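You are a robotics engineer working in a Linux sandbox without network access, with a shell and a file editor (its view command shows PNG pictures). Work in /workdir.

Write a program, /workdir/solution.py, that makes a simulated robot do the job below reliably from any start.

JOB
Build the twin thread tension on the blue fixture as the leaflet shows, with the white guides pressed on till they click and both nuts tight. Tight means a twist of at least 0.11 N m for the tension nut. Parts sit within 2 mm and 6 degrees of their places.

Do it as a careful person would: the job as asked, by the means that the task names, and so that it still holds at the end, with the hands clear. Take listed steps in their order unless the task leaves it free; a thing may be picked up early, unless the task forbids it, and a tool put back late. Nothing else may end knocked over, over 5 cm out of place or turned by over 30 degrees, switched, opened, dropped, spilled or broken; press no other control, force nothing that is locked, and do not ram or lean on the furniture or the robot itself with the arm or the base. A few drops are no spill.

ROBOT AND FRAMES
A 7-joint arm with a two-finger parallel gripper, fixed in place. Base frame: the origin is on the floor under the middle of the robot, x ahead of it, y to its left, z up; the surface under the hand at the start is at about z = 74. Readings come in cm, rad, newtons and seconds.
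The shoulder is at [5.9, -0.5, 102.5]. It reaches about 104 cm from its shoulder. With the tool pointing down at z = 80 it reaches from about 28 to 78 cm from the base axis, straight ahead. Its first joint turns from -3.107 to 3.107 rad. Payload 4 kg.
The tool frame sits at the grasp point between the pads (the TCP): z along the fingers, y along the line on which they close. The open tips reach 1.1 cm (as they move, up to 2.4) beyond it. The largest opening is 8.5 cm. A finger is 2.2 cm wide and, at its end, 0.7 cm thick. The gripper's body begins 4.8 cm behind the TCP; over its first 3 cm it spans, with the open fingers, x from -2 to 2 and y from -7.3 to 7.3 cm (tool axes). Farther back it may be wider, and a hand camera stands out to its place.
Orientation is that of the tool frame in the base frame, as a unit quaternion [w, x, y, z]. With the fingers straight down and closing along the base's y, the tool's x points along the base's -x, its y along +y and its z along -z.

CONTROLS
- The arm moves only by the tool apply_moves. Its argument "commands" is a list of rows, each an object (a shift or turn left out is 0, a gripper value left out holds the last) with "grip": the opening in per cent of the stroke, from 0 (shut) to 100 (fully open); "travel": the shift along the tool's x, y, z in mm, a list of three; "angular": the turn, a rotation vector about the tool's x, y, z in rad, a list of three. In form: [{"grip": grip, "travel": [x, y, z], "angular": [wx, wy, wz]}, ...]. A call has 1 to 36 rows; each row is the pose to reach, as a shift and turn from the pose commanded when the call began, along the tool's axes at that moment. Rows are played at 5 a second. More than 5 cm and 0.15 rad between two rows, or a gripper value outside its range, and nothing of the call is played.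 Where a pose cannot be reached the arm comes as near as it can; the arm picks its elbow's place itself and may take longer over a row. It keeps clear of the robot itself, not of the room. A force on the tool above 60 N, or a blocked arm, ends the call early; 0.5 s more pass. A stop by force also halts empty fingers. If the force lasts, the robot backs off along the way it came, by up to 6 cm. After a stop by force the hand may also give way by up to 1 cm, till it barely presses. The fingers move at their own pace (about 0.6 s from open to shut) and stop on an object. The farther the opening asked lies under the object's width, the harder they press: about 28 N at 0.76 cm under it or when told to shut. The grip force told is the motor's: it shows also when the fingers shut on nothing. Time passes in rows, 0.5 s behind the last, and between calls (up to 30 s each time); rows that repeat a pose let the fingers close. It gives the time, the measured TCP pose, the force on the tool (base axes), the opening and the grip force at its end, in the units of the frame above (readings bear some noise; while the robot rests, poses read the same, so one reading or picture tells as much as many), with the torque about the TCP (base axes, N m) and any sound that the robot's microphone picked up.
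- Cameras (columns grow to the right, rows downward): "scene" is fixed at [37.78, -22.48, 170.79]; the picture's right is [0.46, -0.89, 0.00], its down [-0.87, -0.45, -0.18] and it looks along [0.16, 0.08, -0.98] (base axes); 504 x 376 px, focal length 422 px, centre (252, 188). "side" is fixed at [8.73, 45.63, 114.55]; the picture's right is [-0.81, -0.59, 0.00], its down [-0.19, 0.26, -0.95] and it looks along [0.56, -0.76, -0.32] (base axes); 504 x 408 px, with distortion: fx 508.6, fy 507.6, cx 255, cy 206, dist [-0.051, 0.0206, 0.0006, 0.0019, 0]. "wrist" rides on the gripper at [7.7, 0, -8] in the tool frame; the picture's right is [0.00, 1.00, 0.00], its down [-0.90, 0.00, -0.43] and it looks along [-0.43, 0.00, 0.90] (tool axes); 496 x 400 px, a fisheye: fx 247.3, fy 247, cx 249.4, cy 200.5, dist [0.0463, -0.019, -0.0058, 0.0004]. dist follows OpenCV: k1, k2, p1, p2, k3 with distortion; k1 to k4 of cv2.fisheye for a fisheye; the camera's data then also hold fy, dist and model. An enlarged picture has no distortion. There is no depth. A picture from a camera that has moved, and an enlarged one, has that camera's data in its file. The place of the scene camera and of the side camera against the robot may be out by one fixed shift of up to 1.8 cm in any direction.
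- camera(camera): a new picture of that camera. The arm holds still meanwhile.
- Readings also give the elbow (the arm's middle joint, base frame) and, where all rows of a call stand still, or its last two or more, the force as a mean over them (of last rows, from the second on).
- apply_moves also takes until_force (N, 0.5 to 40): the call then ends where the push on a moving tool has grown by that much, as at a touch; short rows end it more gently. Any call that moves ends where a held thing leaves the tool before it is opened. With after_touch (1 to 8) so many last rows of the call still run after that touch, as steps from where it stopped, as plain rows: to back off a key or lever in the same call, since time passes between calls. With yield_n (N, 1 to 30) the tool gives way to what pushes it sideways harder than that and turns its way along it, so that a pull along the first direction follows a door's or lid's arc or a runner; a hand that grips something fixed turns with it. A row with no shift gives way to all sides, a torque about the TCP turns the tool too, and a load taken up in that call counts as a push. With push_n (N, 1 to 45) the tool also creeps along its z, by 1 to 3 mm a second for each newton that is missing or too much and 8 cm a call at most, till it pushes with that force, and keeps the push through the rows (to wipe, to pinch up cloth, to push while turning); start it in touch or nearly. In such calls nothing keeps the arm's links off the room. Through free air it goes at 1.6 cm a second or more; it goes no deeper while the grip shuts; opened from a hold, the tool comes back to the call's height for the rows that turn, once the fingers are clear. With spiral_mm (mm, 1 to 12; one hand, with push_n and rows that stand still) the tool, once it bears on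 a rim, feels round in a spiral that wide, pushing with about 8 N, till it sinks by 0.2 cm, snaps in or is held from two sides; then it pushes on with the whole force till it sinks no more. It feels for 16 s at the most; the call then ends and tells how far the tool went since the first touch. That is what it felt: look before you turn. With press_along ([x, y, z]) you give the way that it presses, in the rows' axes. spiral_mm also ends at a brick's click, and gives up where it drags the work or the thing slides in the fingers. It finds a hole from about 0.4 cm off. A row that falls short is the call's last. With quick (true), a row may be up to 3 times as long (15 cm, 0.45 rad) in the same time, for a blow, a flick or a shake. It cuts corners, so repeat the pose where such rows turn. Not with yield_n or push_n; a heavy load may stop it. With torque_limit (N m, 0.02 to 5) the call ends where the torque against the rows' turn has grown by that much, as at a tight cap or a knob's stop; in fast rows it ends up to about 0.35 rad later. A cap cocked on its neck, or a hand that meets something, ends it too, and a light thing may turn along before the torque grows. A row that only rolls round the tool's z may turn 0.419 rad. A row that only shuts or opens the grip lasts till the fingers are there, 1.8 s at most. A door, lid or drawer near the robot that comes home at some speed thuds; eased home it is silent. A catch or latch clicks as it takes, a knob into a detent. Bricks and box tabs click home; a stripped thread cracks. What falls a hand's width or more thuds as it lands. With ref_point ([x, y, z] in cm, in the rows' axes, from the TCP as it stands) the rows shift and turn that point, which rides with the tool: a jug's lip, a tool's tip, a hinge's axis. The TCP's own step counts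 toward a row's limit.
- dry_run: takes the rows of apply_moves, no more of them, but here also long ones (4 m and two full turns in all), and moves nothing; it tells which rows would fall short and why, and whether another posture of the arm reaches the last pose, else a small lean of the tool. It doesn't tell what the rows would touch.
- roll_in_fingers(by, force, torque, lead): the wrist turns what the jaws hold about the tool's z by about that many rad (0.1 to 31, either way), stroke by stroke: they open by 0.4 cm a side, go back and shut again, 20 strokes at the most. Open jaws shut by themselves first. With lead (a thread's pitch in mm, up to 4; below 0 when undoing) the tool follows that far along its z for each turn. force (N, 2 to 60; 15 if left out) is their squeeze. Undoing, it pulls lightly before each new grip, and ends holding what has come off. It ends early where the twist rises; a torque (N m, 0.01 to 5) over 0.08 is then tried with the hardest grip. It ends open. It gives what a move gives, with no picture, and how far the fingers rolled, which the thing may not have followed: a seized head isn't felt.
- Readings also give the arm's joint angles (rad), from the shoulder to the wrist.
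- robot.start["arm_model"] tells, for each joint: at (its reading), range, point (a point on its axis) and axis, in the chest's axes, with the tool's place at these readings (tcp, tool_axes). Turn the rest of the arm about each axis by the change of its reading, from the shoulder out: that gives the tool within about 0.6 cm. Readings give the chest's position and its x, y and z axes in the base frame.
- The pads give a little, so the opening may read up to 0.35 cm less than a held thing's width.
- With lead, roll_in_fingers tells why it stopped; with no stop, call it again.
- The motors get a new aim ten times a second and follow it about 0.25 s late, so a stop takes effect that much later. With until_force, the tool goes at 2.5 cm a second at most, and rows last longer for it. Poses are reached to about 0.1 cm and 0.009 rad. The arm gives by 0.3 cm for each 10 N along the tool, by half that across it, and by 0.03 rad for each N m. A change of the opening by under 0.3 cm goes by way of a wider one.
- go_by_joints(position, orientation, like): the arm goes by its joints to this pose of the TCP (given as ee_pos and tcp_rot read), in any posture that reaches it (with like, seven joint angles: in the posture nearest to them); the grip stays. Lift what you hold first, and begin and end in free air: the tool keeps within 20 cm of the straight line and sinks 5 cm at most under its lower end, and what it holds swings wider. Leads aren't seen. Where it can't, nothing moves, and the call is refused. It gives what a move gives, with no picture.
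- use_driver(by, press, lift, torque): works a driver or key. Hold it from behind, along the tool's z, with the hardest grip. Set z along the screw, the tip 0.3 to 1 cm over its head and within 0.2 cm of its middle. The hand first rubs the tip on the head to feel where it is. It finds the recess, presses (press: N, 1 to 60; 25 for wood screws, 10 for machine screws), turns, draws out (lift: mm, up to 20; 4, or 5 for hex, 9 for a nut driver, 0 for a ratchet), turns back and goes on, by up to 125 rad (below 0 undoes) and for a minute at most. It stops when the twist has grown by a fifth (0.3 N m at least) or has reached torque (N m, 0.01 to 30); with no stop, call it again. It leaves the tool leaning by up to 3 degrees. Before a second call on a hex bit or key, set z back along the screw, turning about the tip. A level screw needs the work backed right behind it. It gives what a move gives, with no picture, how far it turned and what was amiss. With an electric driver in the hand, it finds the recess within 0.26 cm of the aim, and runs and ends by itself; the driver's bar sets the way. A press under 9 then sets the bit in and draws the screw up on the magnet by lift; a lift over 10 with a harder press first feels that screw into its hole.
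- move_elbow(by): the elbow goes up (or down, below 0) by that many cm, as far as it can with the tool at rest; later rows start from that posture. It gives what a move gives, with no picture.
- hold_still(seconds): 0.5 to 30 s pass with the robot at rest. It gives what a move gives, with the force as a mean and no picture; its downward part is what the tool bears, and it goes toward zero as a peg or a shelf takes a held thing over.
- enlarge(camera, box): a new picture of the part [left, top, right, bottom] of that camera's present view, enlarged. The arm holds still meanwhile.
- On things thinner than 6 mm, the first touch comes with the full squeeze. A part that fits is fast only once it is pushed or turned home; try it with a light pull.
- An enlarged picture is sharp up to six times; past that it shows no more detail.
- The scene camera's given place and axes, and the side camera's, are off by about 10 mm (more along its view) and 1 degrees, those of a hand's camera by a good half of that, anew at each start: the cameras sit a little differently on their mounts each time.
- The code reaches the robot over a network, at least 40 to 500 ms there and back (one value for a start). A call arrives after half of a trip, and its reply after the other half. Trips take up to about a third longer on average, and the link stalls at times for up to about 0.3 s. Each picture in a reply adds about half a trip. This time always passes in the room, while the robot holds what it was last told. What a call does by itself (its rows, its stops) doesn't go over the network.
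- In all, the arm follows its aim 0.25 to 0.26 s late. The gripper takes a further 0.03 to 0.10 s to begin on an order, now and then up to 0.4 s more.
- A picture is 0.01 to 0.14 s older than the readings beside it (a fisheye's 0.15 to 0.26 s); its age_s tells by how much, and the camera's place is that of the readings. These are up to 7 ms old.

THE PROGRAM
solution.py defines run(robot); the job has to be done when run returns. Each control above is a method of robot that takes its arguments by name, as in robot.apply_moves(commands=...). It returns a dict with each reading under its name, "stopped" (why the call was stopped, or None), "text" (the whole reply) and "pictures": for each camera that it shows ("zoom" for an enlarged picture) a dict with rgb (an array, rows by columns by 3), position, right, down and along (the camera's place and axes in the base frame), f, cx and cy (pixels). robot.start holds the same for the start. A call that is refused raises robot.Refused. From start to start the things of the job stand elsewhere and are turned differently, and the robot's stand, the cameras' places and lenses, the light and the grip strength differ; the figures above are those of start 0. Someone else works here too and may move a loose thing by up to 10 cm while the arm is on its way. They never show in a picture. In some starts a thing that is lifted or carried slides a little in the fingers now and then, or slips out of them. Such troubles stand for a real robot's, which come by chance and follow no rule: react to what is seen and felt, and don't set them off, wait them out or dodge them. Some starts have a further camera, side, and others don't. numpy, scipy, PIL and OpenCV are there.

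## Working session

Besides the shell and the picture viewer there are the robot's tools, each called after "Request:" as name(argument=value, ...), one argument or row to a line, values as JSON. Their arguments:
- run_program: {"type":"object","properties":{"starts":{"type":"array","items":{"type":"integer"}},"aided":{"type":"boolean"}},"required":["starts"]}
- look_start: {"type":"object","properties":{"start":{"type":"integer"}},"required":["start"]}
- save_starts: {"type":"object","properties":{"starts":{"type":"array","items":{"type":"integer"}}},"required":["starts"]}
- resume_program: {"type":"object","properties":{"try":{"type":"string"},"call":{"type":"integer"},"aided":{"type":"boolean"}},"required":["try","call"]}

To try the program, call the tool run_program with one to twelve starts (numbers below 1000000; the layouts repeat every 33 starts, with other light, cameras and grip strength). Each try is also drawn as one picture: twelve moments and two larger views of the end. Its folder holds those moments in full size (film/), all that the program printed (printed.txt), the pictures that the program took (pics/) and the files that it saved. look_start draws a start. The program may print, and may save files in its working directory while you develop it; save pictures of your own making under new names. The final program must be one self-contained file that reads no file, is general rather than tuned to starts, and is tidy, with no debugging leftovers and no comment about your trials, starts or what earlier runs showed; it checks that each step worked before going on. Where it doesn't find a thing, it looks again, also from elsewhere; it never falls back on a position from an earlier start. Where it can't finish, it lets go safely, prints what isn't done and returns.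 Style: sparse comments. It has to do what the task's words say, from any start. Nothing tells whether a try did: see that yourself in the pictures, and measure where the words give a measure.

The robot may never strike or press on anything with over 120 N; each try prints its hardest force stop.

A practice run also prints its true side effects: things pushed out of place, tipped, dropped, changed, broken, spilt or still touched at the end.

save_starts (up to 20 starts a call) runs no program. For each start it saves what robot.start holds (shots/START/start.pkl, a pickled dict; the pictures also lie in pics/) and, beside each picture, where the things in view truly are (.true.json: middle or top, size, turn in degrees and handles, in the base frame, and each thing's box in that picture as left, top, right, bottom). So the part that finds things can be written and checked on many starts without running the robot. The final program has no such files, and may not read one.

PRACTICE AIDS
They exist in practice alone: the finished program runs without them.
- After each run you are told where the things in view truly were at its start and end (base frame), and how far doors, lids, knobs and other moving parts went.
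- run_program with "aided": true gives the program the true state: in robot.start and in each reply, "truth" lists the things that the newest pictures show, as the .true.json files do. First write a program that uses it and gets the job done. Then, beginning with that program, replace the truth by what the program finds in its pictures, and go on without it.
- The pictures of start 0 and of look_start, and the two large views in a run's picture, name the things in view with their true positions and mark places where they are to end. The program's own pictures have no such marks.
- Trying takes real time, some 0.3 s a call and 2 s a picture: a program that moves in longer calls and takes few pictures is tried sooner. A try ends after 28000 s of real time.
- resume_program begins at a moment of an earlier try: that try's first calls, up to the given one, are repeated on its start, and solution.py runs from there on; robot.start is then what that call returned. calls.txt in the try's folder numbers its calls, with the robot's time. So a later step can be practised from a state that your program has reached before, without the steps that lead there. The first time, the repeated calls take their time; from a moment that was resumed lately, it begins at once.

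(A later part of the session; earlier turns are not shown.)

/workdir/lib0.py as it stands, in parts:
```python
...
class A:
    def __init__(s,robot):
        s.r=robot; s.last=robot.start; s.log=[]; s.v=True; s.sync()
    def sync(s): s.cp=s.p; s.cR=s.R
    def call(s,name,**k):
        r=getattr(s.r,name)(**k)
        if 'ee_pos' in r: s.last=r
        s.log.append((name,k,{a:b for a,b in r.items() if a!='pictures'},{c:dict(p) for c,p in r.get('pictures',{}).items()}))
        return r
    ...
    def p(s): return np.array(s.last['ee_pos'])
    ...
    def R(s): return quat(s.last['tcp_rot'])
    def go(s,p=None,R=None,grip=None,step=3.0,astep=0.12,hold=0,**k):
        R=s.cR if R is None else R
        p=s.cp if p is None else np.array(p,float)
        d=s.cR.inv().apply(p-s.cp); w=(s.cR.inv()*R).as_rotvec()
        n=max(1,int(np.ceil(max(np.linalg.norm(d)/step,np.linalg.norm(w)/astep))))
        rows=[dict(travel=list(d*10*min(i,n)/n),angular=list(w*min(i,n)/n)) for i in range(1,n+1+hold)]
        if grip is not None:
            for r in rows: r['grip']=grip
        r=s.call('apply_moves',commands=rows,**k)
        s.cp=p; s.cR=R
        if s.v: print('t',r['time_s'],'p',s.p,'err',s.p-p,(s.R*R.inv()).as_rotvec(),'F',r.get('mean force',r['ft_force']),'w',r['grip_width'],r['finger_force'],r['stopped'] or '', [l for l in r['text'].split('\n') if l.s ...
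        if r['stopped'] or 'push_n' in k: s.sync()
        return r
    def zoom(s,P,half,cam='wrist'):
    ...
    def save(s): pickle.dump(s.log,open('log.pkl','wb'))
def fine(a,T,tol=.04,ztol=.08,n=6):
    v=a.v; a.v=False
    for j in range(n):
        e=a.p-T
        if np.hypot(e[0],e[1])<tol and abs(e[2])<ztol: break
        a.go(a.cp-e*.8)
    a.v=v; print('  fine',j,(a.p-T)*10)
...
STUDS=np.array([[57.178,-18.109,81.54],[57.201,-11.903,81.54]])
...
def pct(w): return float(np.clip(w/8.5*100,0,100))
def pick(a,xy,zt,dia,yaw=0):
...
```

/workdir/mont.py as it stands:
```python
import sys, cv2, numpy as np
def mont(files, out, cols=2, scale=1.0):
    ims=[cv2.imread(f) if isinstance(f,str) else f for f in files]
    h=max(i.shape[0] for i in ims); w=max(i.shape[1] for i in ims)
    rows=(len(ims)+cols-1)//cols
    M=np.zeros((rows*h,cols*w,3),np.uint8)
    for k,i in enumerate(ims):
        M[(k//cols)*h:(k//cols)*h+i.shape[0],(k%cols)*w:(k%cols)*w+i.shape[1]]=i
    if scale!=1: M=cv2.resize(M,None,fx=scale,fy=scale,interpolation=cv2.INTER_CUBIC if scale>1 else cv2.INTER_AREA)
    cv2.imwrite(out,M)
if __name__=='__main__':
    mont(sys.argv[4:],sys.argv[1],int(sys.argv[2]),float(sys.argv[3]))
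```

```bash
cd /workdir; cat runs/006_start0/printed.txt | sed 's/\] \[[^]]*\] F/] F/' | cut -c1-420; python3 mont.py tmp/a.png 6 0.6 runs/006_start0/pics/*zoom.png
```

```text
t 2.2 p [49.05 -4.74 81.88] err [ 0.05  0.26 -0.12] F [0.3, 0.7, -0.5] w 2.01 0.1  []
t 3.2 p [48.79 -4.78 77.1 ] err [-0.21  0.22 -0.1 ] F [-0.2, 0.1, 0.3] w 2.01 0.0  []
t 5.9 p [49.05 -4.95 76.44] err [0.05 0.05 0.64] F [-0.4, 1.1, 1.2] w 2.01 0.0 stopped in row 10: the force on the tool changed by as much as was asked; the commanded pose now lies on the row's line, as far along as the tool got ["stopped in row 10: the force on the tool changed by as much as was asked; the commanded pose now lies on the row's line, as far along as the tool got"]
t 7.1 p [49.06 -4.96 76.44] err [ 0.01 -0.01  0.  ] F [0.06, 0.26, 0.31] w 2.01 0.1  []
t 8.1 p [49.04 -5.19 81.91] err [ 0.04 -0.19 -0.09] F [-0.5, -0.7, -0.5] w 2.01 0.0  []
GUIDE
t 9.1 p [49.64 -0.05 86.77] err [ 0.04 -0.35 -0.23] F [0.5, 0.3, -0.1] w 2.26 0.1  []
t 10.3 p [49.62  0.08 78.31] err [ 0.02 -0.22 -0.29] F [0.0, -0.2, -0.1] w 2.26 0.0  []
t 11.5 p [49.58  0.22 76.97] err [-0.02 -0.08 -0.13] F [-0.4, 0.1, 0.3] w 2.26 0.1  []
  fine 5 [ 0.6 -0.2 -0.4]
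t 18.0 p [49.57  0.24 77.07] err [-0.046 -0.1   -0.134] F [-0.01, 0.26, 0.02] w 1.27 27.8  []
t 19.0 p [49.5   0.15 78.48] err [-0.1  -0.15 -0.12] F [0.0, -0.2, 0.2] w 1.27 27.5  []
t 20.3 p [49.68  0.29 86.93] err [ 0.08 -0.01 -0.07] F [0.0, 0.2, -0.4] w 1.27 28.3  []
t 21.9 p [ 54.28 -15.06  87.18] err [-0.118 -0.062  0.18 ] F [0.9, 0.6, -1.2] w 1.27 28.2  []
t 23.1 p [ 54.31 -15.03  81.37] err [-0.088 -0.032 -0.1  ] F [-0.3, -0.7, -0.1] w 1.27 27.5  []
  fine 3 [ 0.22 -0.02  0.4 ]
t 27.0 p [ 54.39 -14.95  81.34] err [-0.131  0.019  0.07 ] F [-0.12, -0.2, -0.04] w 1.27 28.3  []
t 28.2 p [ 54.39 -14.96  81.16] err [-0.131  0.009  0.09 ] F [0.08, -0.37, 0.13] w 1.27 27.8  []
t 29.4 p [ 54.36 -14.96  80.96] err [-0.161  0.009  0.09 ] F [0.15, -0.85, -0.31] w 1.27 28.2  []
t 30.6 p [ 54.44 -14.98  80.74] err [-0.081 -0.011  0.07 ] F [-2.2, -1.24, 0.65] w 1.27 27.4  []
t 31.8 p [ 54.43 -14.97  80.54] err [-0.091 -0.001  0.07 ] F [-3.84, -1.62, 1.63] w 1.27 28.2  []
t 33.0 p [ 54.36 -15.    80.44] err [-0.161 -0.031  0.17 ] F [-3.95, -1.68, 3.25] w 1.27 27.7  ['heard: snap']
t 35.6 p [ 54.56 -15.    79.95] err [ 0.039 -0.031 -0.32 ] F [-7.01, -0.6, 16.64] w 1.27 27.5  []
t 37.4 p [ 54.56 -15.    79.93] err [ 0.    0.   -0.02] F [-0.03, -0.25, 0.24] w 2.16 0.1  []
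t 38.6 p [ 54.49 -14.86  86.1 ] err [-0.07  0.14 -0.85] F [0.3, 0.9, 0.8] w 2.16 0.0  []
[{'name': 'thread guide', 'centre': [49.0, 6.6, 74.9], 'size': [1.3, 1.3, 1.8], 'yaw': -50.0, 'tilt': 0, 'foot_top_z': [74.0, 75.8]}, {'name': 'thread guide', 'centre': [54.4, -15.0, 78.3], 'size': [1.3, 1.3, 1.8], 'yaw': -12.0, 'tilt': 0, 'foot_top_z': [77.4, 79.2]}, {'name': 'thread guide', 'centre': [67.3, -16.5, 74.9], 'size': [1.3, 1.3, 1.8], 'yaw': -156.0, 'tilt': 0, 'foot_top_z': [74.0, 75.8]}]
felt
t 40.5 p [59.73  6.93 86.01] err [ 0.23  0.23 -0.99] F [0.0, 0.0, -1.2] w 3.09 0.0  []
t 41.7 p [59.6   6.77 79.22] err [ 0.1   0.07 -0.93] F [0.9, 0.0, -0.2] w 3.09 0.1  []
t 43.0 p [59.7   6.8  77.74] err [ 0.2   0.1  -0.91] F [0.3, -0.1, -0.3] w 3.09 0.8  []
  fine 5 [ 0.4  0.6 -0.6]
t 49.4 p [59.54  6.74 78.59] err [ 0.024  0.136 -0.876] F [-0.07, -0.03, 0.0] w 2.04 28.2  []
t 50.2 p [59.48  6.84 79.19] err [-0.02  0.14 -0.96] F [0.5, -0.3, 0.0] w 2.04 27.9  []
t 51.4 p [59.43  6.76 86.16] err [-0.07  0.06 -0.84] F [-0.1, 0.2, 0.3] w 2.04 27.8  []
t 53.1 p [ 57.16 -11.9   85.8 ] err [-0.041  0.003 -1.2  ] F [-0.3, -0.1, -0.2] w 2.04 27.7  []
t 54.3 p [ 57.24 -11.9   82.79] err [ 0.039  0.003 -1.2  ] F [0.2, -0.4, -0.2] w 2.04 27.8  []
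  fine 5 [0.09 0.03 0.1 ]
t 60.7 p [ 57.28 -11.88  83.63] err [-0.014  0.093 -0.832] F [-0.26, -0.49, 0.24] w 2.04 27.9  []
t 61.9 p [ 57.25 -11.85  83.11] err [-0.044  0.123 -0.952] F [0.37, -1.54, -0.34] w 2.04 28.2  []
t 63.1 p [ 57.22 -11.87  82.8 ] err [-0.074  0.103 -0.862] F [0.51, -1.09, -0.09] w 2.04 27.9  []
t 64.3 p [ 57.21 -11.86  82.39] err [-0.084  0.113 -0.872] F [0.06, -2.01, 0.46] w 2.04 27.9  []
t 65.5 p [ 57.21 -11.88  82.12] err [-0.084  0.093 -0.742] F [0.42, -2.78, 1.18] w 2.04 28.1  []
t 66.6 p [ 57.22 -11.89  82.12] err [-0.074  0.083 -0.342] F [0.3, -1.0, 0.0] w 2.04 27.8 stopped in row 2: the force on the tool changed by as much as was asked; the commanded pose now lies on the row's line, as far along as the tool got ["stopped in row 2: the force on the tool changed by as much as was asked; the commanded pose now lies on the row's line, as far along as the tool got"]
t 68.1 p [ 57.22 -11.89  82.12] err [0. 0. 0.] F [-0.16, -0.26, 0.05] w 2.92 0.1  []
t 69.1 p [ 57.1  -11.97  87.21] err [-0.101 -0.067  0.21 ] F [0.4, -0.4, -0.1] w 2.92 0.1  []
[{'name': 'felt washer', 'centre': [57.2, -11.9, 77.6], 'size': [2.1, 2.0, 0.4], 'yaw': -109.0, 'tilt': 0, 'foot_top_z': [77.4, 77.7]}]
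disc
t 70.7 p [58.16  0.92 87.28] err [-0.04 -0.28  0.28] F [-0.5, -0.6, -0.2] w 3.87 0.0  []
t 72.0 p [58.1   1.07 80.39] err [-0.1  -0.13  0.24] F [-0.6, -0.1, 0.4] w 3.87 0.1  []
t 73.2 p [58.1   1.12 78.77] err [-0.1  -0.08  0.12] F [0.7, 0.5, 0.4] w 3.87 0.0  []
  fine 5 [ 0.2  0.9 -0.7]
t 79.6 p [58.22  1.28 78.58] err [ 0.004 -0.048  0.018] F [0.03, -0.1, -0.31] w 2.68 28.5  []
t 80.8 p [58.33  1.22 80.23] err [0.13 0.02 0.08] F [0.8, 1.3, 0.6] w 2.68 28.1  []
t 82.2 p [58.28  1.22 87.23] err [0.08 0.02 0.23] F [-0.2, 0.5, 0.1] w 2.68 27.8  []
t 83.5 p [ 57.23 -11.55  86.6 ] err [ 0.029  0.353 -0.4  ] F [0.5, 0.1, 0.0] w 2.68 27.7  []
t 84.5 p [ 57.1  -11.81  83.73] err [-0.101  0.093 -0.26 ] F [0.1, -0.3, -0.7] w 2.68 28.4  []
  fine 5 [-0.81  0.23 -0.  ]
t 90.9 p [ 57.21 -11.86  83.58] err [ 0.028  0.097 -0.066] F [0.5, -0.05, -0.24] w 2.68 27.6  []
t 92.1 p [ 57.18 -11.9   83.18] err [-0.002  0.057 -0.066] F [0.17, -0.49, -0.02] w 2.68 27.9  []
t 93.3 p [ 57.18 -11.92  82.73] err [-0.002  0.037 -0.116] F [1.72, 0.16, -0.68] w 2.68 27.7  []
t 94.5 p [ 57.18 -11.93  82.27] err [-0.002  0.027 -0.176] F [0.63, 0.12, -0.02] w 2.68 27.6  []
t 95.7 p [ 57.18 -11.94  82.1 ] err [-0.002  0.017  0.054] F [1.68, 0.94, 1.83] w 2.68 27.8  []
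t 96.9 p [ 57.22 -11.94  81.68] err [0.038 0.017 0.034] F [1.71, 0.64, -0.08] w 2.68 27.8  []
t 98.1 p [ 57.21 -11.93  81.34] err [0.028 0.027 0.094] F [0.82, 0.37, -0.13] w 2.68 27.2  []
t 99.3 p [ 57.2  -11.89  80.88] err [0.018 0.067 0.034] F [0.72, 0.34, -0.23] w 2.68 27.8  []
t 100.5 p [ 57.24 -11.94  80.54] err [0.058 0.017 0.094] F [0.13, 1.37, -0.4] w 2.68 28.6  []
t 101.8 p [ 57.23 -11.96  80.07] err [ 0.048 -0.003  0.024] F [-0.13, 0.66, 0.1] w 2.68 27.5  []
t 102.8 p [ 57.23 -11.93  79.88] err [0.048 0.027 0.234] F [-0.2, -1.1, -0.1] w 2.68 27.7 stopped in row 2: the force on the tool changed by as much as was asked; the commanded pose now lies on the row's line, as far along as the tool got ["stopped in row 2: the force on the tool changed by as much as was asked; the commanded pose now lies on the row's line, as far along as the tool got"]
t 104.3 p [ 57.23 -11.93  79.88] err [0. 0. 0.] F [0.23, -0.11, 0.09] w 3.6 0.1  []
t 105.5 p [ 57.16 -11.93  87.03] err [-0.041 -0.027  0.03 ] F [0.4, -0.6, 0.9] w 3.6 0.0  []
[{'name': 'felt washer', 'centre': [57.2, -11.9, 77.6], 'size': [2.1, 2.0, 0.4], 'yaw': -109.0, 'tilt': 0, 'foot_top_z': [77.4, 77.7]}, {'name': 'tension disc', 'centre': [57.2, -11.9, 77.9], 'size': [2.8, 2.7, 0.3], 'yaw': -109.0, 'tilt': 0, 'foot_top_z': [77.7, 78.1]}]
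```

View /workdir/tmp/a.png

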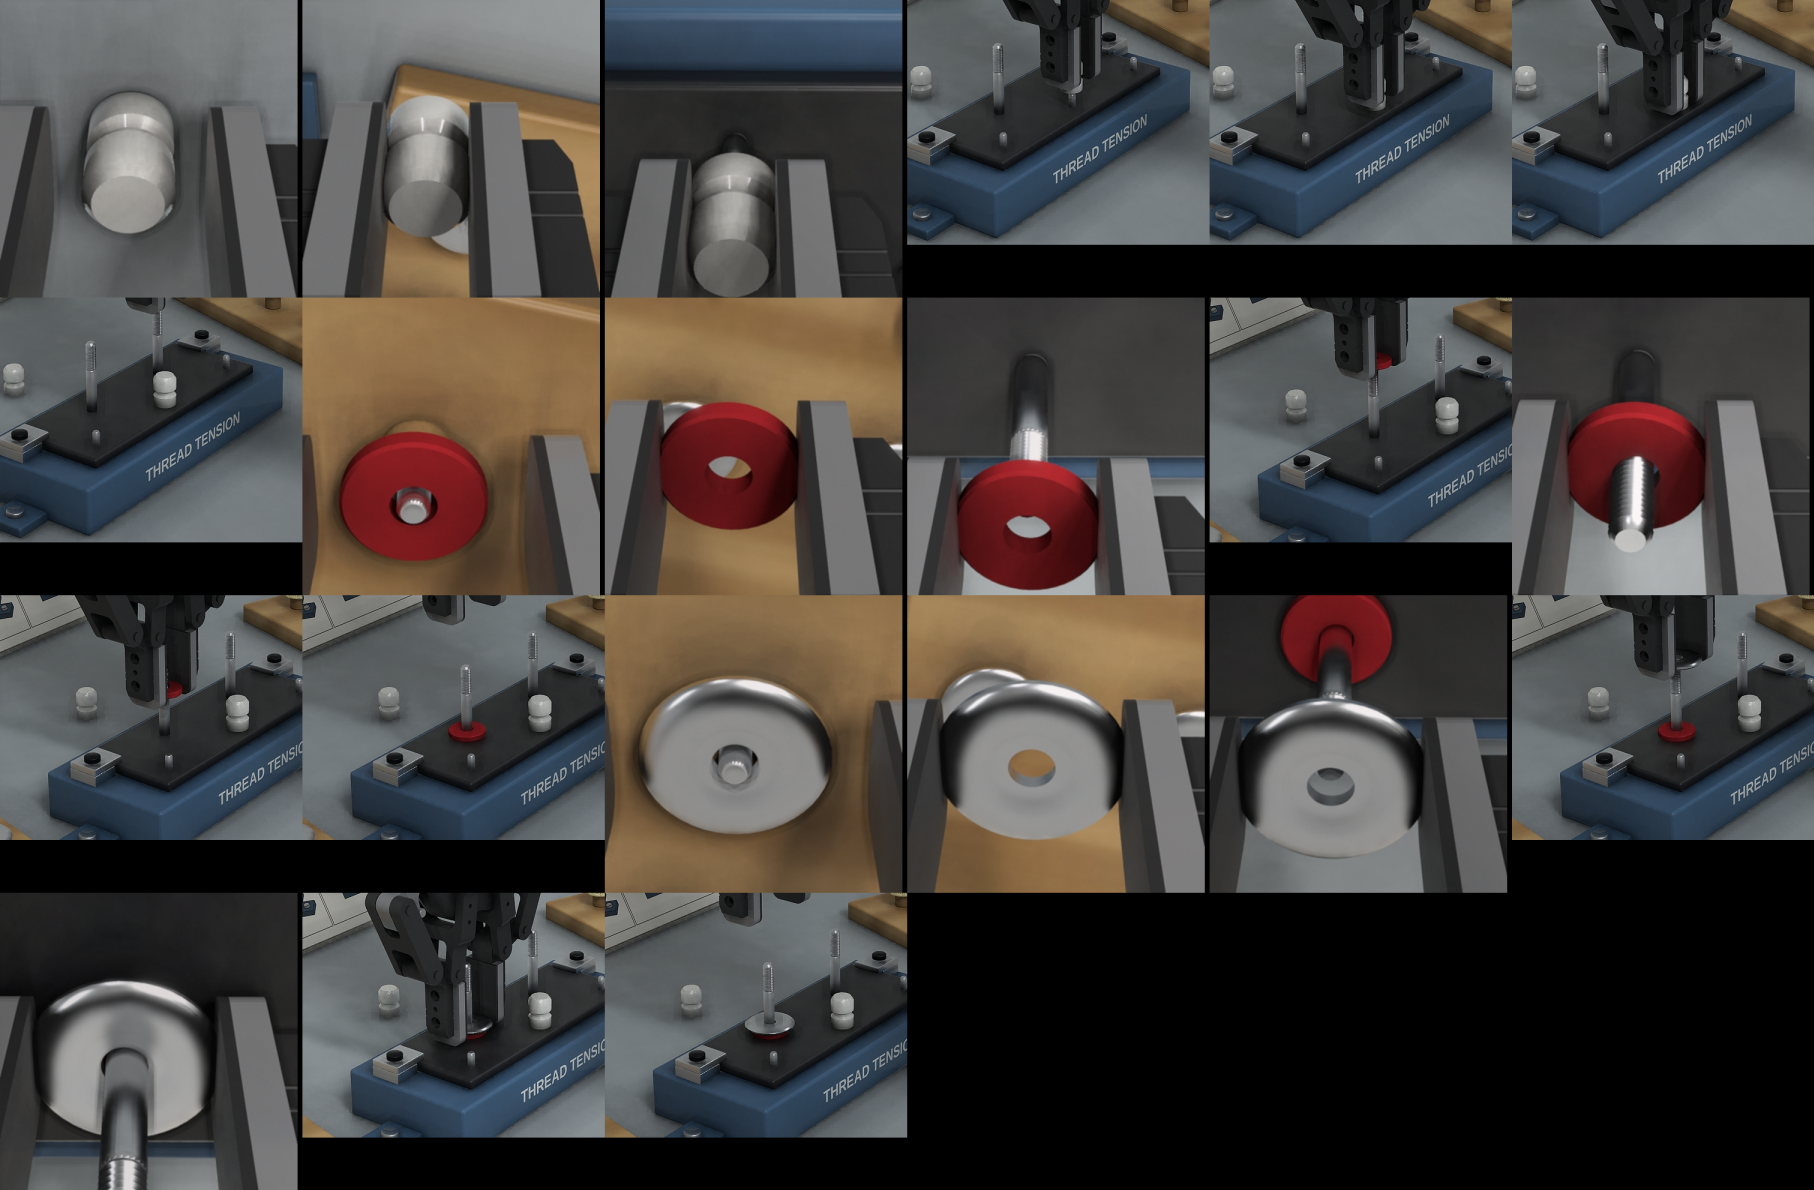

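```bash
cd /workdir; python3 - <<'EOF'
s=open('lib0.py').read()
s=s.replace("        d=s.cR.inv()","        if s.meas and np.linalg.norm(p-s.cp)>0: s.cp=s.p\n        d=s.cR.inv()",1).replace("s.v=True;","s.v=True; s.meas=True;")
s=s.replace("(s.R*R.inv()).as_rotvec(),'F'","'F'").replace(",r['stopped'] or '', [l for",", [l[:150] for")
s=s.replace("a.go(a.cp-e*.8)","a.go(a.p-e*.8)").replace("TIP=2.4","TIP=2.44")
open('lib0.py','w').write(s)
EOF
cat lib0.py > solution.py; cat >> solution.py <<'EOF'
def run(robot):
    a=A(robot)
    S=STUDS[1]
    for name,xy,zt,dia,seat in [('disc',[63.6,-.1],76.25,2.8,78.05),('cup',[54.8,-33.6],76.3,2.0,78.4),('spring',[58.2,-40.8],76.3,1.8,78.6),('washer',[60.1,-35.5],76.25,1.7,80.0),('nut',[63.5,-42.6],76.6,2.2,80.3)]:
        print(name)
        a.v=False
        pick(a,xy,zt,dia)
        zg=[l for l in a.log if l[0]=='apply_moves'][-3][2]['ee_pos']
        off=zg[2]-76.4
        print('grasp',zg,a.last['grip_width'])
        a.go([S[0],S[1],87],step=4.5); T=S+[zg[0]-xy[0],0,off+.2]; a.go(T); fine(a,T,.04)
        a.v=True
        a.zoom(a.p-[0,0,2],42); a.zoom(S-[0,0,1.5],42,'side')
        if name=='nut': break
        a.go(a.p-[0,0,1.0],until_force=5,step=.3)
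        a.go([T[0],T[1],seat+off-.3],until_force=5,step=.3)
        print('bottom',a.p[2]-off)
        a.zoom(a.p-[0,0,2],42); a.zoom(S-[0,0,1.5],42,'side')
        a.go(grip=pct(dia+.8),hold=1); a.go([S[0],S[1],87]); a.zoom(S-[0,0,1.5],42,'side')
        print([(t['name'],t['centre'],t['tilt'],t['foot_top_z']) for t in a.call('camera',camera='wrist')['truth'] if abs(t['centre'][1]-S[1])<1])
    a.go(a.p-[0,0,1.5],until_force=4,step=.15); print('bottom',a.p[2]-off)
    a.zoom(S-[0,0,1.5],42,'side')
    for k in range(3):
        r=a.call('roll_in_fingers',by=6.3 if k==0 else 25,torque=0.14,lead=1.0)
        print(r['text']); a.zoom(S-[0,0,1.5],42,'side')
        print([(t['name'],t['centre'],t['tilt'],t['yaw'],t['foot_top_z']) for t in a.call('camera',camera='wrist')['truth'] if abs(t['centre'][1]-S[1])<1])
        if 'twist' in r['text'] and k>0: break
    a.save()
EOF
```

```text
(no output)
```

Request:
resume_program(
  try="006_start0",
  call=114,
  aided=true,
)

```text
start 0: the program crashed; ended at 125 s after 23 calls; force stops 0; side effects: tension disc is still touched; picture: runs/007_start0/film.png
truly, at the start (base frame, cm): felt washer middle [59.5, 6.7, 76.6], turned -104.0 degrees; felt washer middle [60.8, 12.1, 76.6], turned -104.0 degrees; tension disc middle [63.6, -0.1, 76.6], turned -104.0 degrees; tension disc middle [64.9, 5.4, 76.6], turned -104.0 degrees; tension disc middle [66.2, 10.8, 76.6], turned -104.0 degrees; tension disc middle [58.2, 1.2, 76.6], turned -104.0 degrees; spring cup middle [52.9, -38.9, 76.6], turned -109.0 degrees; spring cup middle [54.8, -33.6, 76.6], turned -109.0 degrees; tension spring middle [56.4, -46.1, 77.1], turned -109.0 degrees; tension spring middle [58.2, -40.8, 77.1], turned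 -109.0 degrees; stop washer middle [60.1, -35.5, 76.5], turned -109.0 degrees; stop washer middle [51.1, -44.2, 76.5], turned -109.0 degrees; thread guide middle [49.0, 6.6, 74.9], turned -50.0 degrees; thread guide middle [49.6, 0.3, 74.9], turned -4.0 degrees; thread guide middle [67.3, -16.5, 74.9], turned -156.0 degrees; tension nut middle [63.5, -42.6, 77.1], turned -109.0 degrees
truly, at the end (base frame, cm): felt washer middle [57.2, -11.9, 77.6], turned -101.0 degrees; felt washer middle [60.8, 12.1, 76.6], turned -104.0 degrees; tension disc middle [57.2, -11.8, 82.0], turned -109.0 degrees; tension disc middle [64.9, 5.4, 76.6], turned -104.0 degrees; tension disc middle [66.2, 10.8, 76.6], turned -104.0 degrees; tension disc middle [57.2, -11.9, 77.9], turned -109.0 degrees; spring cup middle [52.9, -38.9, 76.6], turned -109.0 degrees; spring cup middle [54.8, -33.6, 76.6], turned -109.0 degrees; tension spring middle [56.4, -46.1, 77.1], turned -109.0 degrees; tension spring middle [58.2, -40.8, 77.1], turned -109.0 degrees; stop washer middle [60.1, -35.5, 76.5], turned -109.0 degrees; stop washer middle [51.1, -44.2, 76.5], turned -109.0 degrees; thread guide middle [49.0, 6.6, 74.9], turned -50.0 degrees; thread guide middle [54.4, -15.0, 78.3], turned -9.0 degrees; thread guide middle [67.3, -16.5, 74.9], turned -156.0 degrees; tension nut middle [63.5, -42.6, 77.1], turned -109.0 degrees
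disc
  fine 5 [-0.4  0.5  0.2]
grasp [63.58, -0.02, 78.76] 2.69
  fine 5 [-0.21  0.83  0.5 ]
Traceback (most recent call last):
  File "solution.py", line 77, in run
    a.zoom(a.p-[0,0,2],42); a.zoom(S-[0,0,1.5],42,'side')
                            ~~~~~~^^^^^^^^^^^^^^^^^^^^^^^
  File "solution.py", line 42, in zoom
    q=s.r.start['pictures'][cam]; c=np.array(P)-q['position']
      ~~~~~~~~~~~~~~~~~~~~~^^^^^
KeyError: 'side'
```

```bash
cd /workdir; ls runs; R=$(ls -d runs/* | tail -1); cat $R/printed.txt | cut -c1-520 | grep -v "^chest\|^elbow"; python3 mont.py tmp/a.png 7 0.5 $R/pics/*zoom.png
```

```text
002_start0
003_start0
004_start0
005_start0
006_start0
007_start0
disc
  fine 5 [-0.4  0.5  0.2]
grasp [63.58, -0.02, 78.76] 2.69
  fine 5 [-0.21  0.83  0.5 ]
Traceback (most recent call last):
  File "solution.py", line 77, in run
    a.zoom(a.p-[0,0,2],42); a.zoom(S-[0,0,1.5],42,'side')
                            ~~~~~~^^^^^^^^^^^^^^^^^^^^^^^
  File "solution.py", line 42, in zoom
    q=s.r.start['pictures'][cam]; c=np.array(P)-q['position']
      ~~~~~~~~~~~~~~~~~~~~~^^^^^
KeyError: 'side'
```

```bash
cd /workdir; sed -i "s/q=s.r.start\['pictures'\]\[cam\];/s.cams=getattr(s,'cams',{}); q=s.cams[cam]=s.cams.get(cam) or s.r.camera(camera=cam)['pictures'][cam];/" lib0.py solution.py
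```

```text
(no output)
```

Request:
resume_program(
  try="006_start0",
  call=114,
  aided=true,
)

```text
start 0: the program ran to its end; ended at 407 s after 153 calls; force stops 0; side effects: none; picture: runs/008_start0/film.png
truly, at the start (base frame, cm): felt washer middle [59.5, 6.7, 76.6], turned -104.0 degrees; felt washer middle [60.8, 12.1, 76.6], turned -104.0 degrees; tension disc middle [63.6, -0.1, 76.6], turned -104.0 degrees; tension disc middle [64.9, 5.4, 76.6], turned -104.0 degrees; tension disc middle [66.2, 10.8, 76.6], turned -104.0 degrees; tension disc middle [58.2, 1.2, 76.6], turned -104.0 degrees; spring cup middle [52.9, -38.9, 76.6], turned -109.0 degrees; spring cup middle [54.8, -33.6, 76.6], turned -109.0 degrees; tension spring middle [56.4, -46.1, 77.1], turned -109.0 degrees; tension spring middle [58.2, -40.8, 77.1], turned -109.0 degrees; stop washer middle [60.1, -35.5, 76.5], turned -109.0 degrees; stop washer middle [51.1, -44.2, 76.5], turned -109.0 degrees; thread guide middle [49.0, 6.6, 74.9], turned -50.0 degrees; thread guide middle [49.6, 0.3, 74.9], turned -4.0 degrees; thread guide middle [67.3, -16.5, 74.9], turned -156.0 degrees; tension nut middle [63.5, -42.6, 77.1], turned -109.0 degrees
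truly, at the end (base frame, cm): felt washer middle [57.2, -11.9, 77.6], turned -101.0 degrees; felt washer middle [60.8, 12.1, 76.6], turned -104.0 degrees; tension disc middle [65.7, -16.4, 75.3], turned -58.0 degrees; tension disc middle [64.9, 5.4, 76.6], turned -104.0 degrees; tension disc middle [66.2, 10.8, 76.6], turned -104.0 degrees; tension disc middle [57.2, -11.9, 77.9], turned -109.0 degrees; spring cup middle [52.9, -38.9, 76.6], turned -109.0 degrees; spring cup middle [57.2, -11.9, 78.3], turned -110.0 degrees; tension spring middle [56.4, -46.1, 77.1], turned -109.0 degrees; tension spring middle [57.2, -11.9, 79.2], turned -108.0 degrees; stop washer middle [57.2, -11.9, 80.0], turned -109.0 degrees; stop washer middle [51.1, -44.2, 76.5], turned -109.0 degrees; thread guide middle [49.0, 6.6, 74.9], turned -50.0 degrees; thread guide middle [54.4, -15.0, 78.3], turned -9.0 degrees; thread guide middle [67.3, -16.5, 74.9], turned -156.0 degrees; tension nut middle [57.2, -11.9, 81.2], turned -109.0 degrees
261.6
ee_pos: [57.19, -11.92, 83.73]
tcp_rot: [-0.002, 0.008, 1.0, -0.001]
ft_force: [-1.0, -0.2, 0.4]
mean force: [-0.1, 0.07, 0.08]
torque: [0.04, -0.01, -0.03]
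grip_width: 3.17
finger_force: 0.2
joint angles: [0.183, 0.812, 0.723, 1.529, -0.59, 1.031, -2.463]
elbow: [36.39, 4.81, 131.03]
chest position: [0.0, 0.01, 102.48]
chest axes: [[1.0, 0.0, 0.0], [0.0, 1.0, 0.0], [0.0, 0.0, 1.0]]
fingers rolled: 6.301
strokes: 3
[('felt washer', [57.2, -11.9, 77.6], 0, -101.0, [77.4, 77.7]), ('tension disc', [57.2, -11.9, 77.9], 0, -109.0, [77.7, 78.1]), ('spring cup', [57.2, -11.9, 78.3], 0, -110.0, [78.1, 78.5]), ('tension spring', [57.2, -11.9, 79.2], 0, -108.0, [78.5, 79.9]), ('stop washer', [57.2, -11.9, 80.0], 0, -109.0, [79.9, 80.2]), ('tension nut', [57.2, -11.9, 81.7], 0, -108.0, [81.0, 82.3])]
time_s: 331.5
ee_pos: [57.19, -11.92, 83.64]
tcp_rot: [-0.003, 0.272, 0.962, 0.004]
ft_force: [-0.4, -0.4, 0.7]
mean force: [0.32, 0.0, -0.3]
torque: [0.01, 0.02, -0.02]
grip_width: 3.14
finger_force: 0.1
joint angles: [0.258, 0.871, 0.895, 1.531, -0.737, 1.108, -2.885]
elbow: [37.58, 7.54, 129.05]
chest position: [0.0, 0.01, 102.48]
chest axes: [[1.0, 0.0, 0.0], [0.0, 1.0, 0.0], [0.0, 0.0, 1.0]]
fingers rolled: 16.232
strokes: 6
[('felt washer', [57.2, -11.9, 77.6], 0, -101.0, [77.4, 77.7]), ('tension disc', [57.2, -11.9, 77.9], 0, -109.0, [77.7, 78.1]), ('spring cup', [57.2, -11.9, 78.3], 0, -110.0, [78.1, 78.5]), ('tension spring', [57.2, -11.9, 79.2], 0, -108.0, [78.5, 79.9]), ('stop washer', [57.2, -11.9, 80.0], 0, -109.0, [79.9, 80.2]), ('tension nut', [57.2, -11.9, 81.4], 0, 43.0, [80.7, 82.1])]
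time_s: 406.3
ee_pos: [57.16, -12.0, 83.41]
tcp_rot: [-0.002, -0.453, 0.892, 0.003]
ft_force: [0.4, 0.0, -0.8]
mean force: [0.06, 0.03, -0.25]
torque: [0.05, -0.02, -0.04]
grip_width: 3.14
finger_force: 0.1
joint angles: [0.082, 0.773, 0.545, 1.524, -0.454, 0.977, -1.607]
elbow: [35.44, 2.05, 132.24]
chest position: [0.0, 0.01, 102.48]
chest axes: [[1.0, 0.0, 0.0], [0.0, 1.0, 0.0], [0.0, 0.0, 1.0]]
fingers rolled: 15.045
strokes: 7
stopped: the twist at the wrist rose to the torque asked for
[('felt washer', [57.2, -11.9, 77.6], 0, -101.0, [77.4, 77.7]), ('tension disc', [57.2, -11.9, 77.9], 0, -109.0, [77.7, 78.1]), ('spring cup', [57.2, -11.9, 78.3], 0, -110.0, [78.1, 78.5]), ('tension spring', [57.2, -11.9, 79.2], 0, -108.0, [78.5, 79.9]), ('stop washer', [57.2, -11.9, 80.0], 0, -109.0, [79.9, 80.2]), ('tension nut', [57.2, -11.9, 81.2], 0, -109.0, [80.5, 81.8])]
```

```bash
cd /workdir; R=$(ls -d runs/* | tail -1); cat $R/printed.txt | cut -c1-520 | grep -v "^chest\|^elbow"; python3 mont.py tmp/a.png 7 0.5 $R/pics/*zoom.png
```

```text
disc
  fine 1 [ 0.3 -0.2 -0.1]
grasp [63.59, -0.04, 78.71] 2.7
  fine 5 [0.99 0.23 1.  ]
t 122.9 p [ 57.33 -11.97  83.85] err [ 0.04 -0.09  0.7 ] F [-0.4, -0.9, 0.7] w 2.7 28.0 ["stopped in row 4: the force on the tool changed by as much as was asked; the commanded pose now lies on the row's line, as far along as the tool got"]
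t 124.0 p [ 57.29 -12.    83.85] err [ 0.099 -0.097  3.79 ] F [0.2, 0.2, 1.2] w 2.7 27.7 ["stopped in row 3: the force on the tool changed by as much as was asked; the commanded pose now lies on the row's line, as far along as the tool got"]
bottom 81.54
t 125.6 p [ 57.28 -12.    83.85] err [-0.01  0.    0.  ] F [-0.06, 0.24, -0.03] w 3.61 0.2 []
t 126.6 p [ 57.21 -11.82  86.92] err [ 0.009  0.083 -0.08 ] F [0.9, 0.4, 0.5] w 3.61 0.0 []
[('felt washer', [57.2, -11.9, 77.6], 0, [77.4, 77.7]), ('tension disc', [57.2, -11.9, 77.9], 0, [77.7, 78.1])]
cup
  fine 5 [ 0.3 -0.4  0.7]
grasp [54.83, -33.64, 78.81] 1.9
  fine 4 [-0.01 -0.37  0.4 ]
t 147.3 p [ 57.28 -11.95  83.13] err [ 0.05 -0.01 -0.06] F [-0.5, 0.3, 0.1] w 1.9 27.7 []
t 149.7 p [ 57.24 -11.9   80.55] err [0.009 0.003 0.04 ] F [1.7, -2.4, 0.8] w 1.9 28.3 []
bottom 78.14
t 151.3 p [ 57.15 -11.8   80.56] err [-0.081  0.103  0.05 ] F [0.04, -0.17, 0.19] w 2.83 0.1 []
t 152.5 p [ 57.13 -11.84  86.87] err [-0.071  0.063 -0.13 ] F [0.2, 0.3, -0.1] w 2.83 0.0 []
[('felt washer', [57.2, -11.9, 77.6], 0, [77.4, 77.7]), ('tension disc', [57.2, -11.9, 77.9], 0, [77.7, 78.1]), ('spring cup', [57.2, -11.9, 78.3], 0, [78.1, 78.5])]
spring
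  fine 5 [ 0.1 -0.7 -0.3]
grasp [58.22, -40.84, 78.7] 1.69
  fine 5 [-0.11 -0.37 -0.5 ]
t 177.4 p [ 57.27 -11.95  82.98] err [ 0.06 -0.01 -0.01] F [-1.4, 0.2, 0.8] w 1.69 27.7 []
t 179.1 p [ 57.22 -11.95  82.14] err [-0.001 -0.047  1.54 ] F [0.5, 0.1, -1.1] w 1.65 28.0 ["stopped in row 5: the force on the tool changed by as much as was asked; the commanded pose now lies on the row's line, as far along as the tool got"]
bottom 79.84
t 180.6 p [ 57.24 -11.95  82.22] err [0.02 0.   0.08] F [0.04, -0.09, -0.44] w 2.54 0.1 []
t 181.6 p [ 57.1  -11.67  87.  ] err [-0.101  0.233  0.   ] F [0.3, 0.2, 0.3] w 2.54 0.1 []
[('felt washer', [57.2, -11.9, 77.6], 0, [77.4, 77.7]), ('tension disc', [57.2, -11.9, 77.9], 0, [77.7, 78.1]), ('spring cup', [57.2, -11.9, 78.3], 0, [78.1, 78.5]), ('tension spring', [57.2, -11.9, 79.2], 0, [78.5, 79.9])]
washer
  fine 2 [ 0.2  0.3 -0.1]
grasp [60.12, -35.48, 78.7] 1.62
  fine 5 [-0.61 -0.37  1.1 ]
t 201.2 p [ 57.19 -11.91  83.14] err [ 0.03  0.03 -0.01] F [0.8, 0.2, 1.3] w 1.62 27.8 []
t 202.6 p [ 57.22 -11.94  82.2 ] err [-0.001 -0.037  0.2  ] F [-0.1, 0.8, 4.7] w 1.62 27.3 []
bottom 79.9
t 203.9 p [ 57.22 -11.87  82.01] err [-0.001  0.033  0.01 ] F [-0.05, -0.14, 0.36] w 2.55 0.1 []
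t 204.9 p [ 57.21 -12.13  86.96] err [ 0.009 -0.227 -0.04 ] F [0.0, 0.7, -0.4] w 2.55 0.2 []
[('felt washer', [57.2, -11.9, 77.6], 0, [77.4, 77.7]), ('tension disc', [57.2, -11.9, 77.9], 0, [77.7, 78.1]), ('spring cup', [57.2, -11.9, 78.3], 0, [78.1, 78.5]), ('tension spring', [57.2, -11.9, 79.2], 0, [78.5, 79.9]), ('stop washer', [57.2, -11.9, 80.0], 0, [79.9, 80.2])]
nut
  fine 5 [-0.2  0.7 -0.2]
grasp [63.47, -42.55, 79.04] 2.07
  fine 5 [-0.41 -0.67 -0.7 ]
t 231.2 p [ 57.15 -11.91  83.77] err [0.02 0.06 0.96] F [-0.9, -0.8, 1.2] w 2.07 27.7 ["stopped in row 7: the force on the tool changed by as much as was asked; the commanded pose now lies on the row's line, as far along as the tool got"]
bottom 81.13
time_s: 261.6
ee_pos: [57.19, -11.92, 83.73]
tcp_rot: [-0.002, 0.008, 1.0, -0.001]
ft_force: [-1.0, -0.2, 0.4]
mean force: [-0.1, 0.07, 0.08]
torque: [0.04, -0.01, -0.03]
grip_width: 3.17
finger_force: 0.2
joint angles: [0.183, 0.812, 0.723, 1.529, -0.59, 1.031, -2.463]
fingers rolled: 6.301
strokes: 3
[('felt washer', [57.2, -11.9, 77.6], 0, -101.0, [77.4, 77.7]), ('tension disc', [57.2, -11.9, 77.9], 0, -109.0, [77.7, 78.1]), ('spring cup', [57.2, -11.9, 78.3], 0, -110.0, [78.1, 78.5]), ('tension spring', [57.2, -11.9, 79.2], 0, -108.0, [78.5, 79.9]), ('stop washer', [57.2, -11.9, 80.0], 0, -109.0, [79.9, 80.2]), ('tension nut', [57.2, -11.9, 81.7], 0, -108.0, [81.0, 82.3])]
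time_s: 331.5
ee_pos: [57.19, -11.92, 83.64]
tcp_rot: [-0.003, 0.272, 0.962, 0.004]
ft_force: [-0.4, -0.4, 0.7]
mean force: [0.32, 0.0, -0.3]
torque: [0.01, 0.02, -0.02]
grip_width: 3.14
finger_force: 0.1
joint angles: [0.258, 0.871, 0.895, 1.531, -0.737, 1.108, -2.885]
fingers rolled: 16.232
strokes: 6
[('felt washer', [57.2, -11.9, 77.6], 0, -101.0, [77.4, 77.7]), ('tension disc', [57.2, -11.9, 77.9], 0, -109.0, [77.7, 78.1]), ('spring cup', [57.2, -11.9, 78.3], 0, -110.0, [78.1, 78.5]), ('tension spring', [57.2, -11.9, 79.2], 0, -108.0, [78.5, 79.9]), ('stop washer', [57.2, -11.9, 80.0], 0, -109.0, [79.9, 80.2]), ('tension nut', [57.2, -11.9, 81.4], 0, 43.0, [80.7, 82.1])]
time_s: 406.3
ee_pos: [57.16, -12.0, 83.41]
tcp_rot: [-0.002, -0.453, 0.892, 0.003]
ft_force: [0.4, 0.0, -0.8]
mean force: [0.06, 0.03, -0.25]
torque: [0.05, -0.02, -0.04]
grip_width: 3.14
finger_force: 0.1
joint angles: [0.082, 0.773, 0.545, 1.524, -0.454, 0.977, -1.607]
fingers rolled: 15.045
strokes: 7
stopped: the twist at the wrist rose to the torque asked for
[('felt washer', [57.2, -11.9, 77.6], 0, -101.0, [77.4, 77.7]), ('tension disc', [57.2, -11.9, 77.9], 0, -109.0, [77.7, 78.1]), ('spring cup', [57.2, -11.9, 78.3], 0, -110.0, [78.1, 78.5]), ('tension spring', [57.2, -11.9, 79.2], 0, -108.0, [78.5, 79.9]), ('stop washer', [57.2, -11.9, 80.0], 0, -109.0, [79.9, 80.2]), ('tension nut', [57.2, -11.9, 81.2], 0, -109.0, [80.5, 81.8])]
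```

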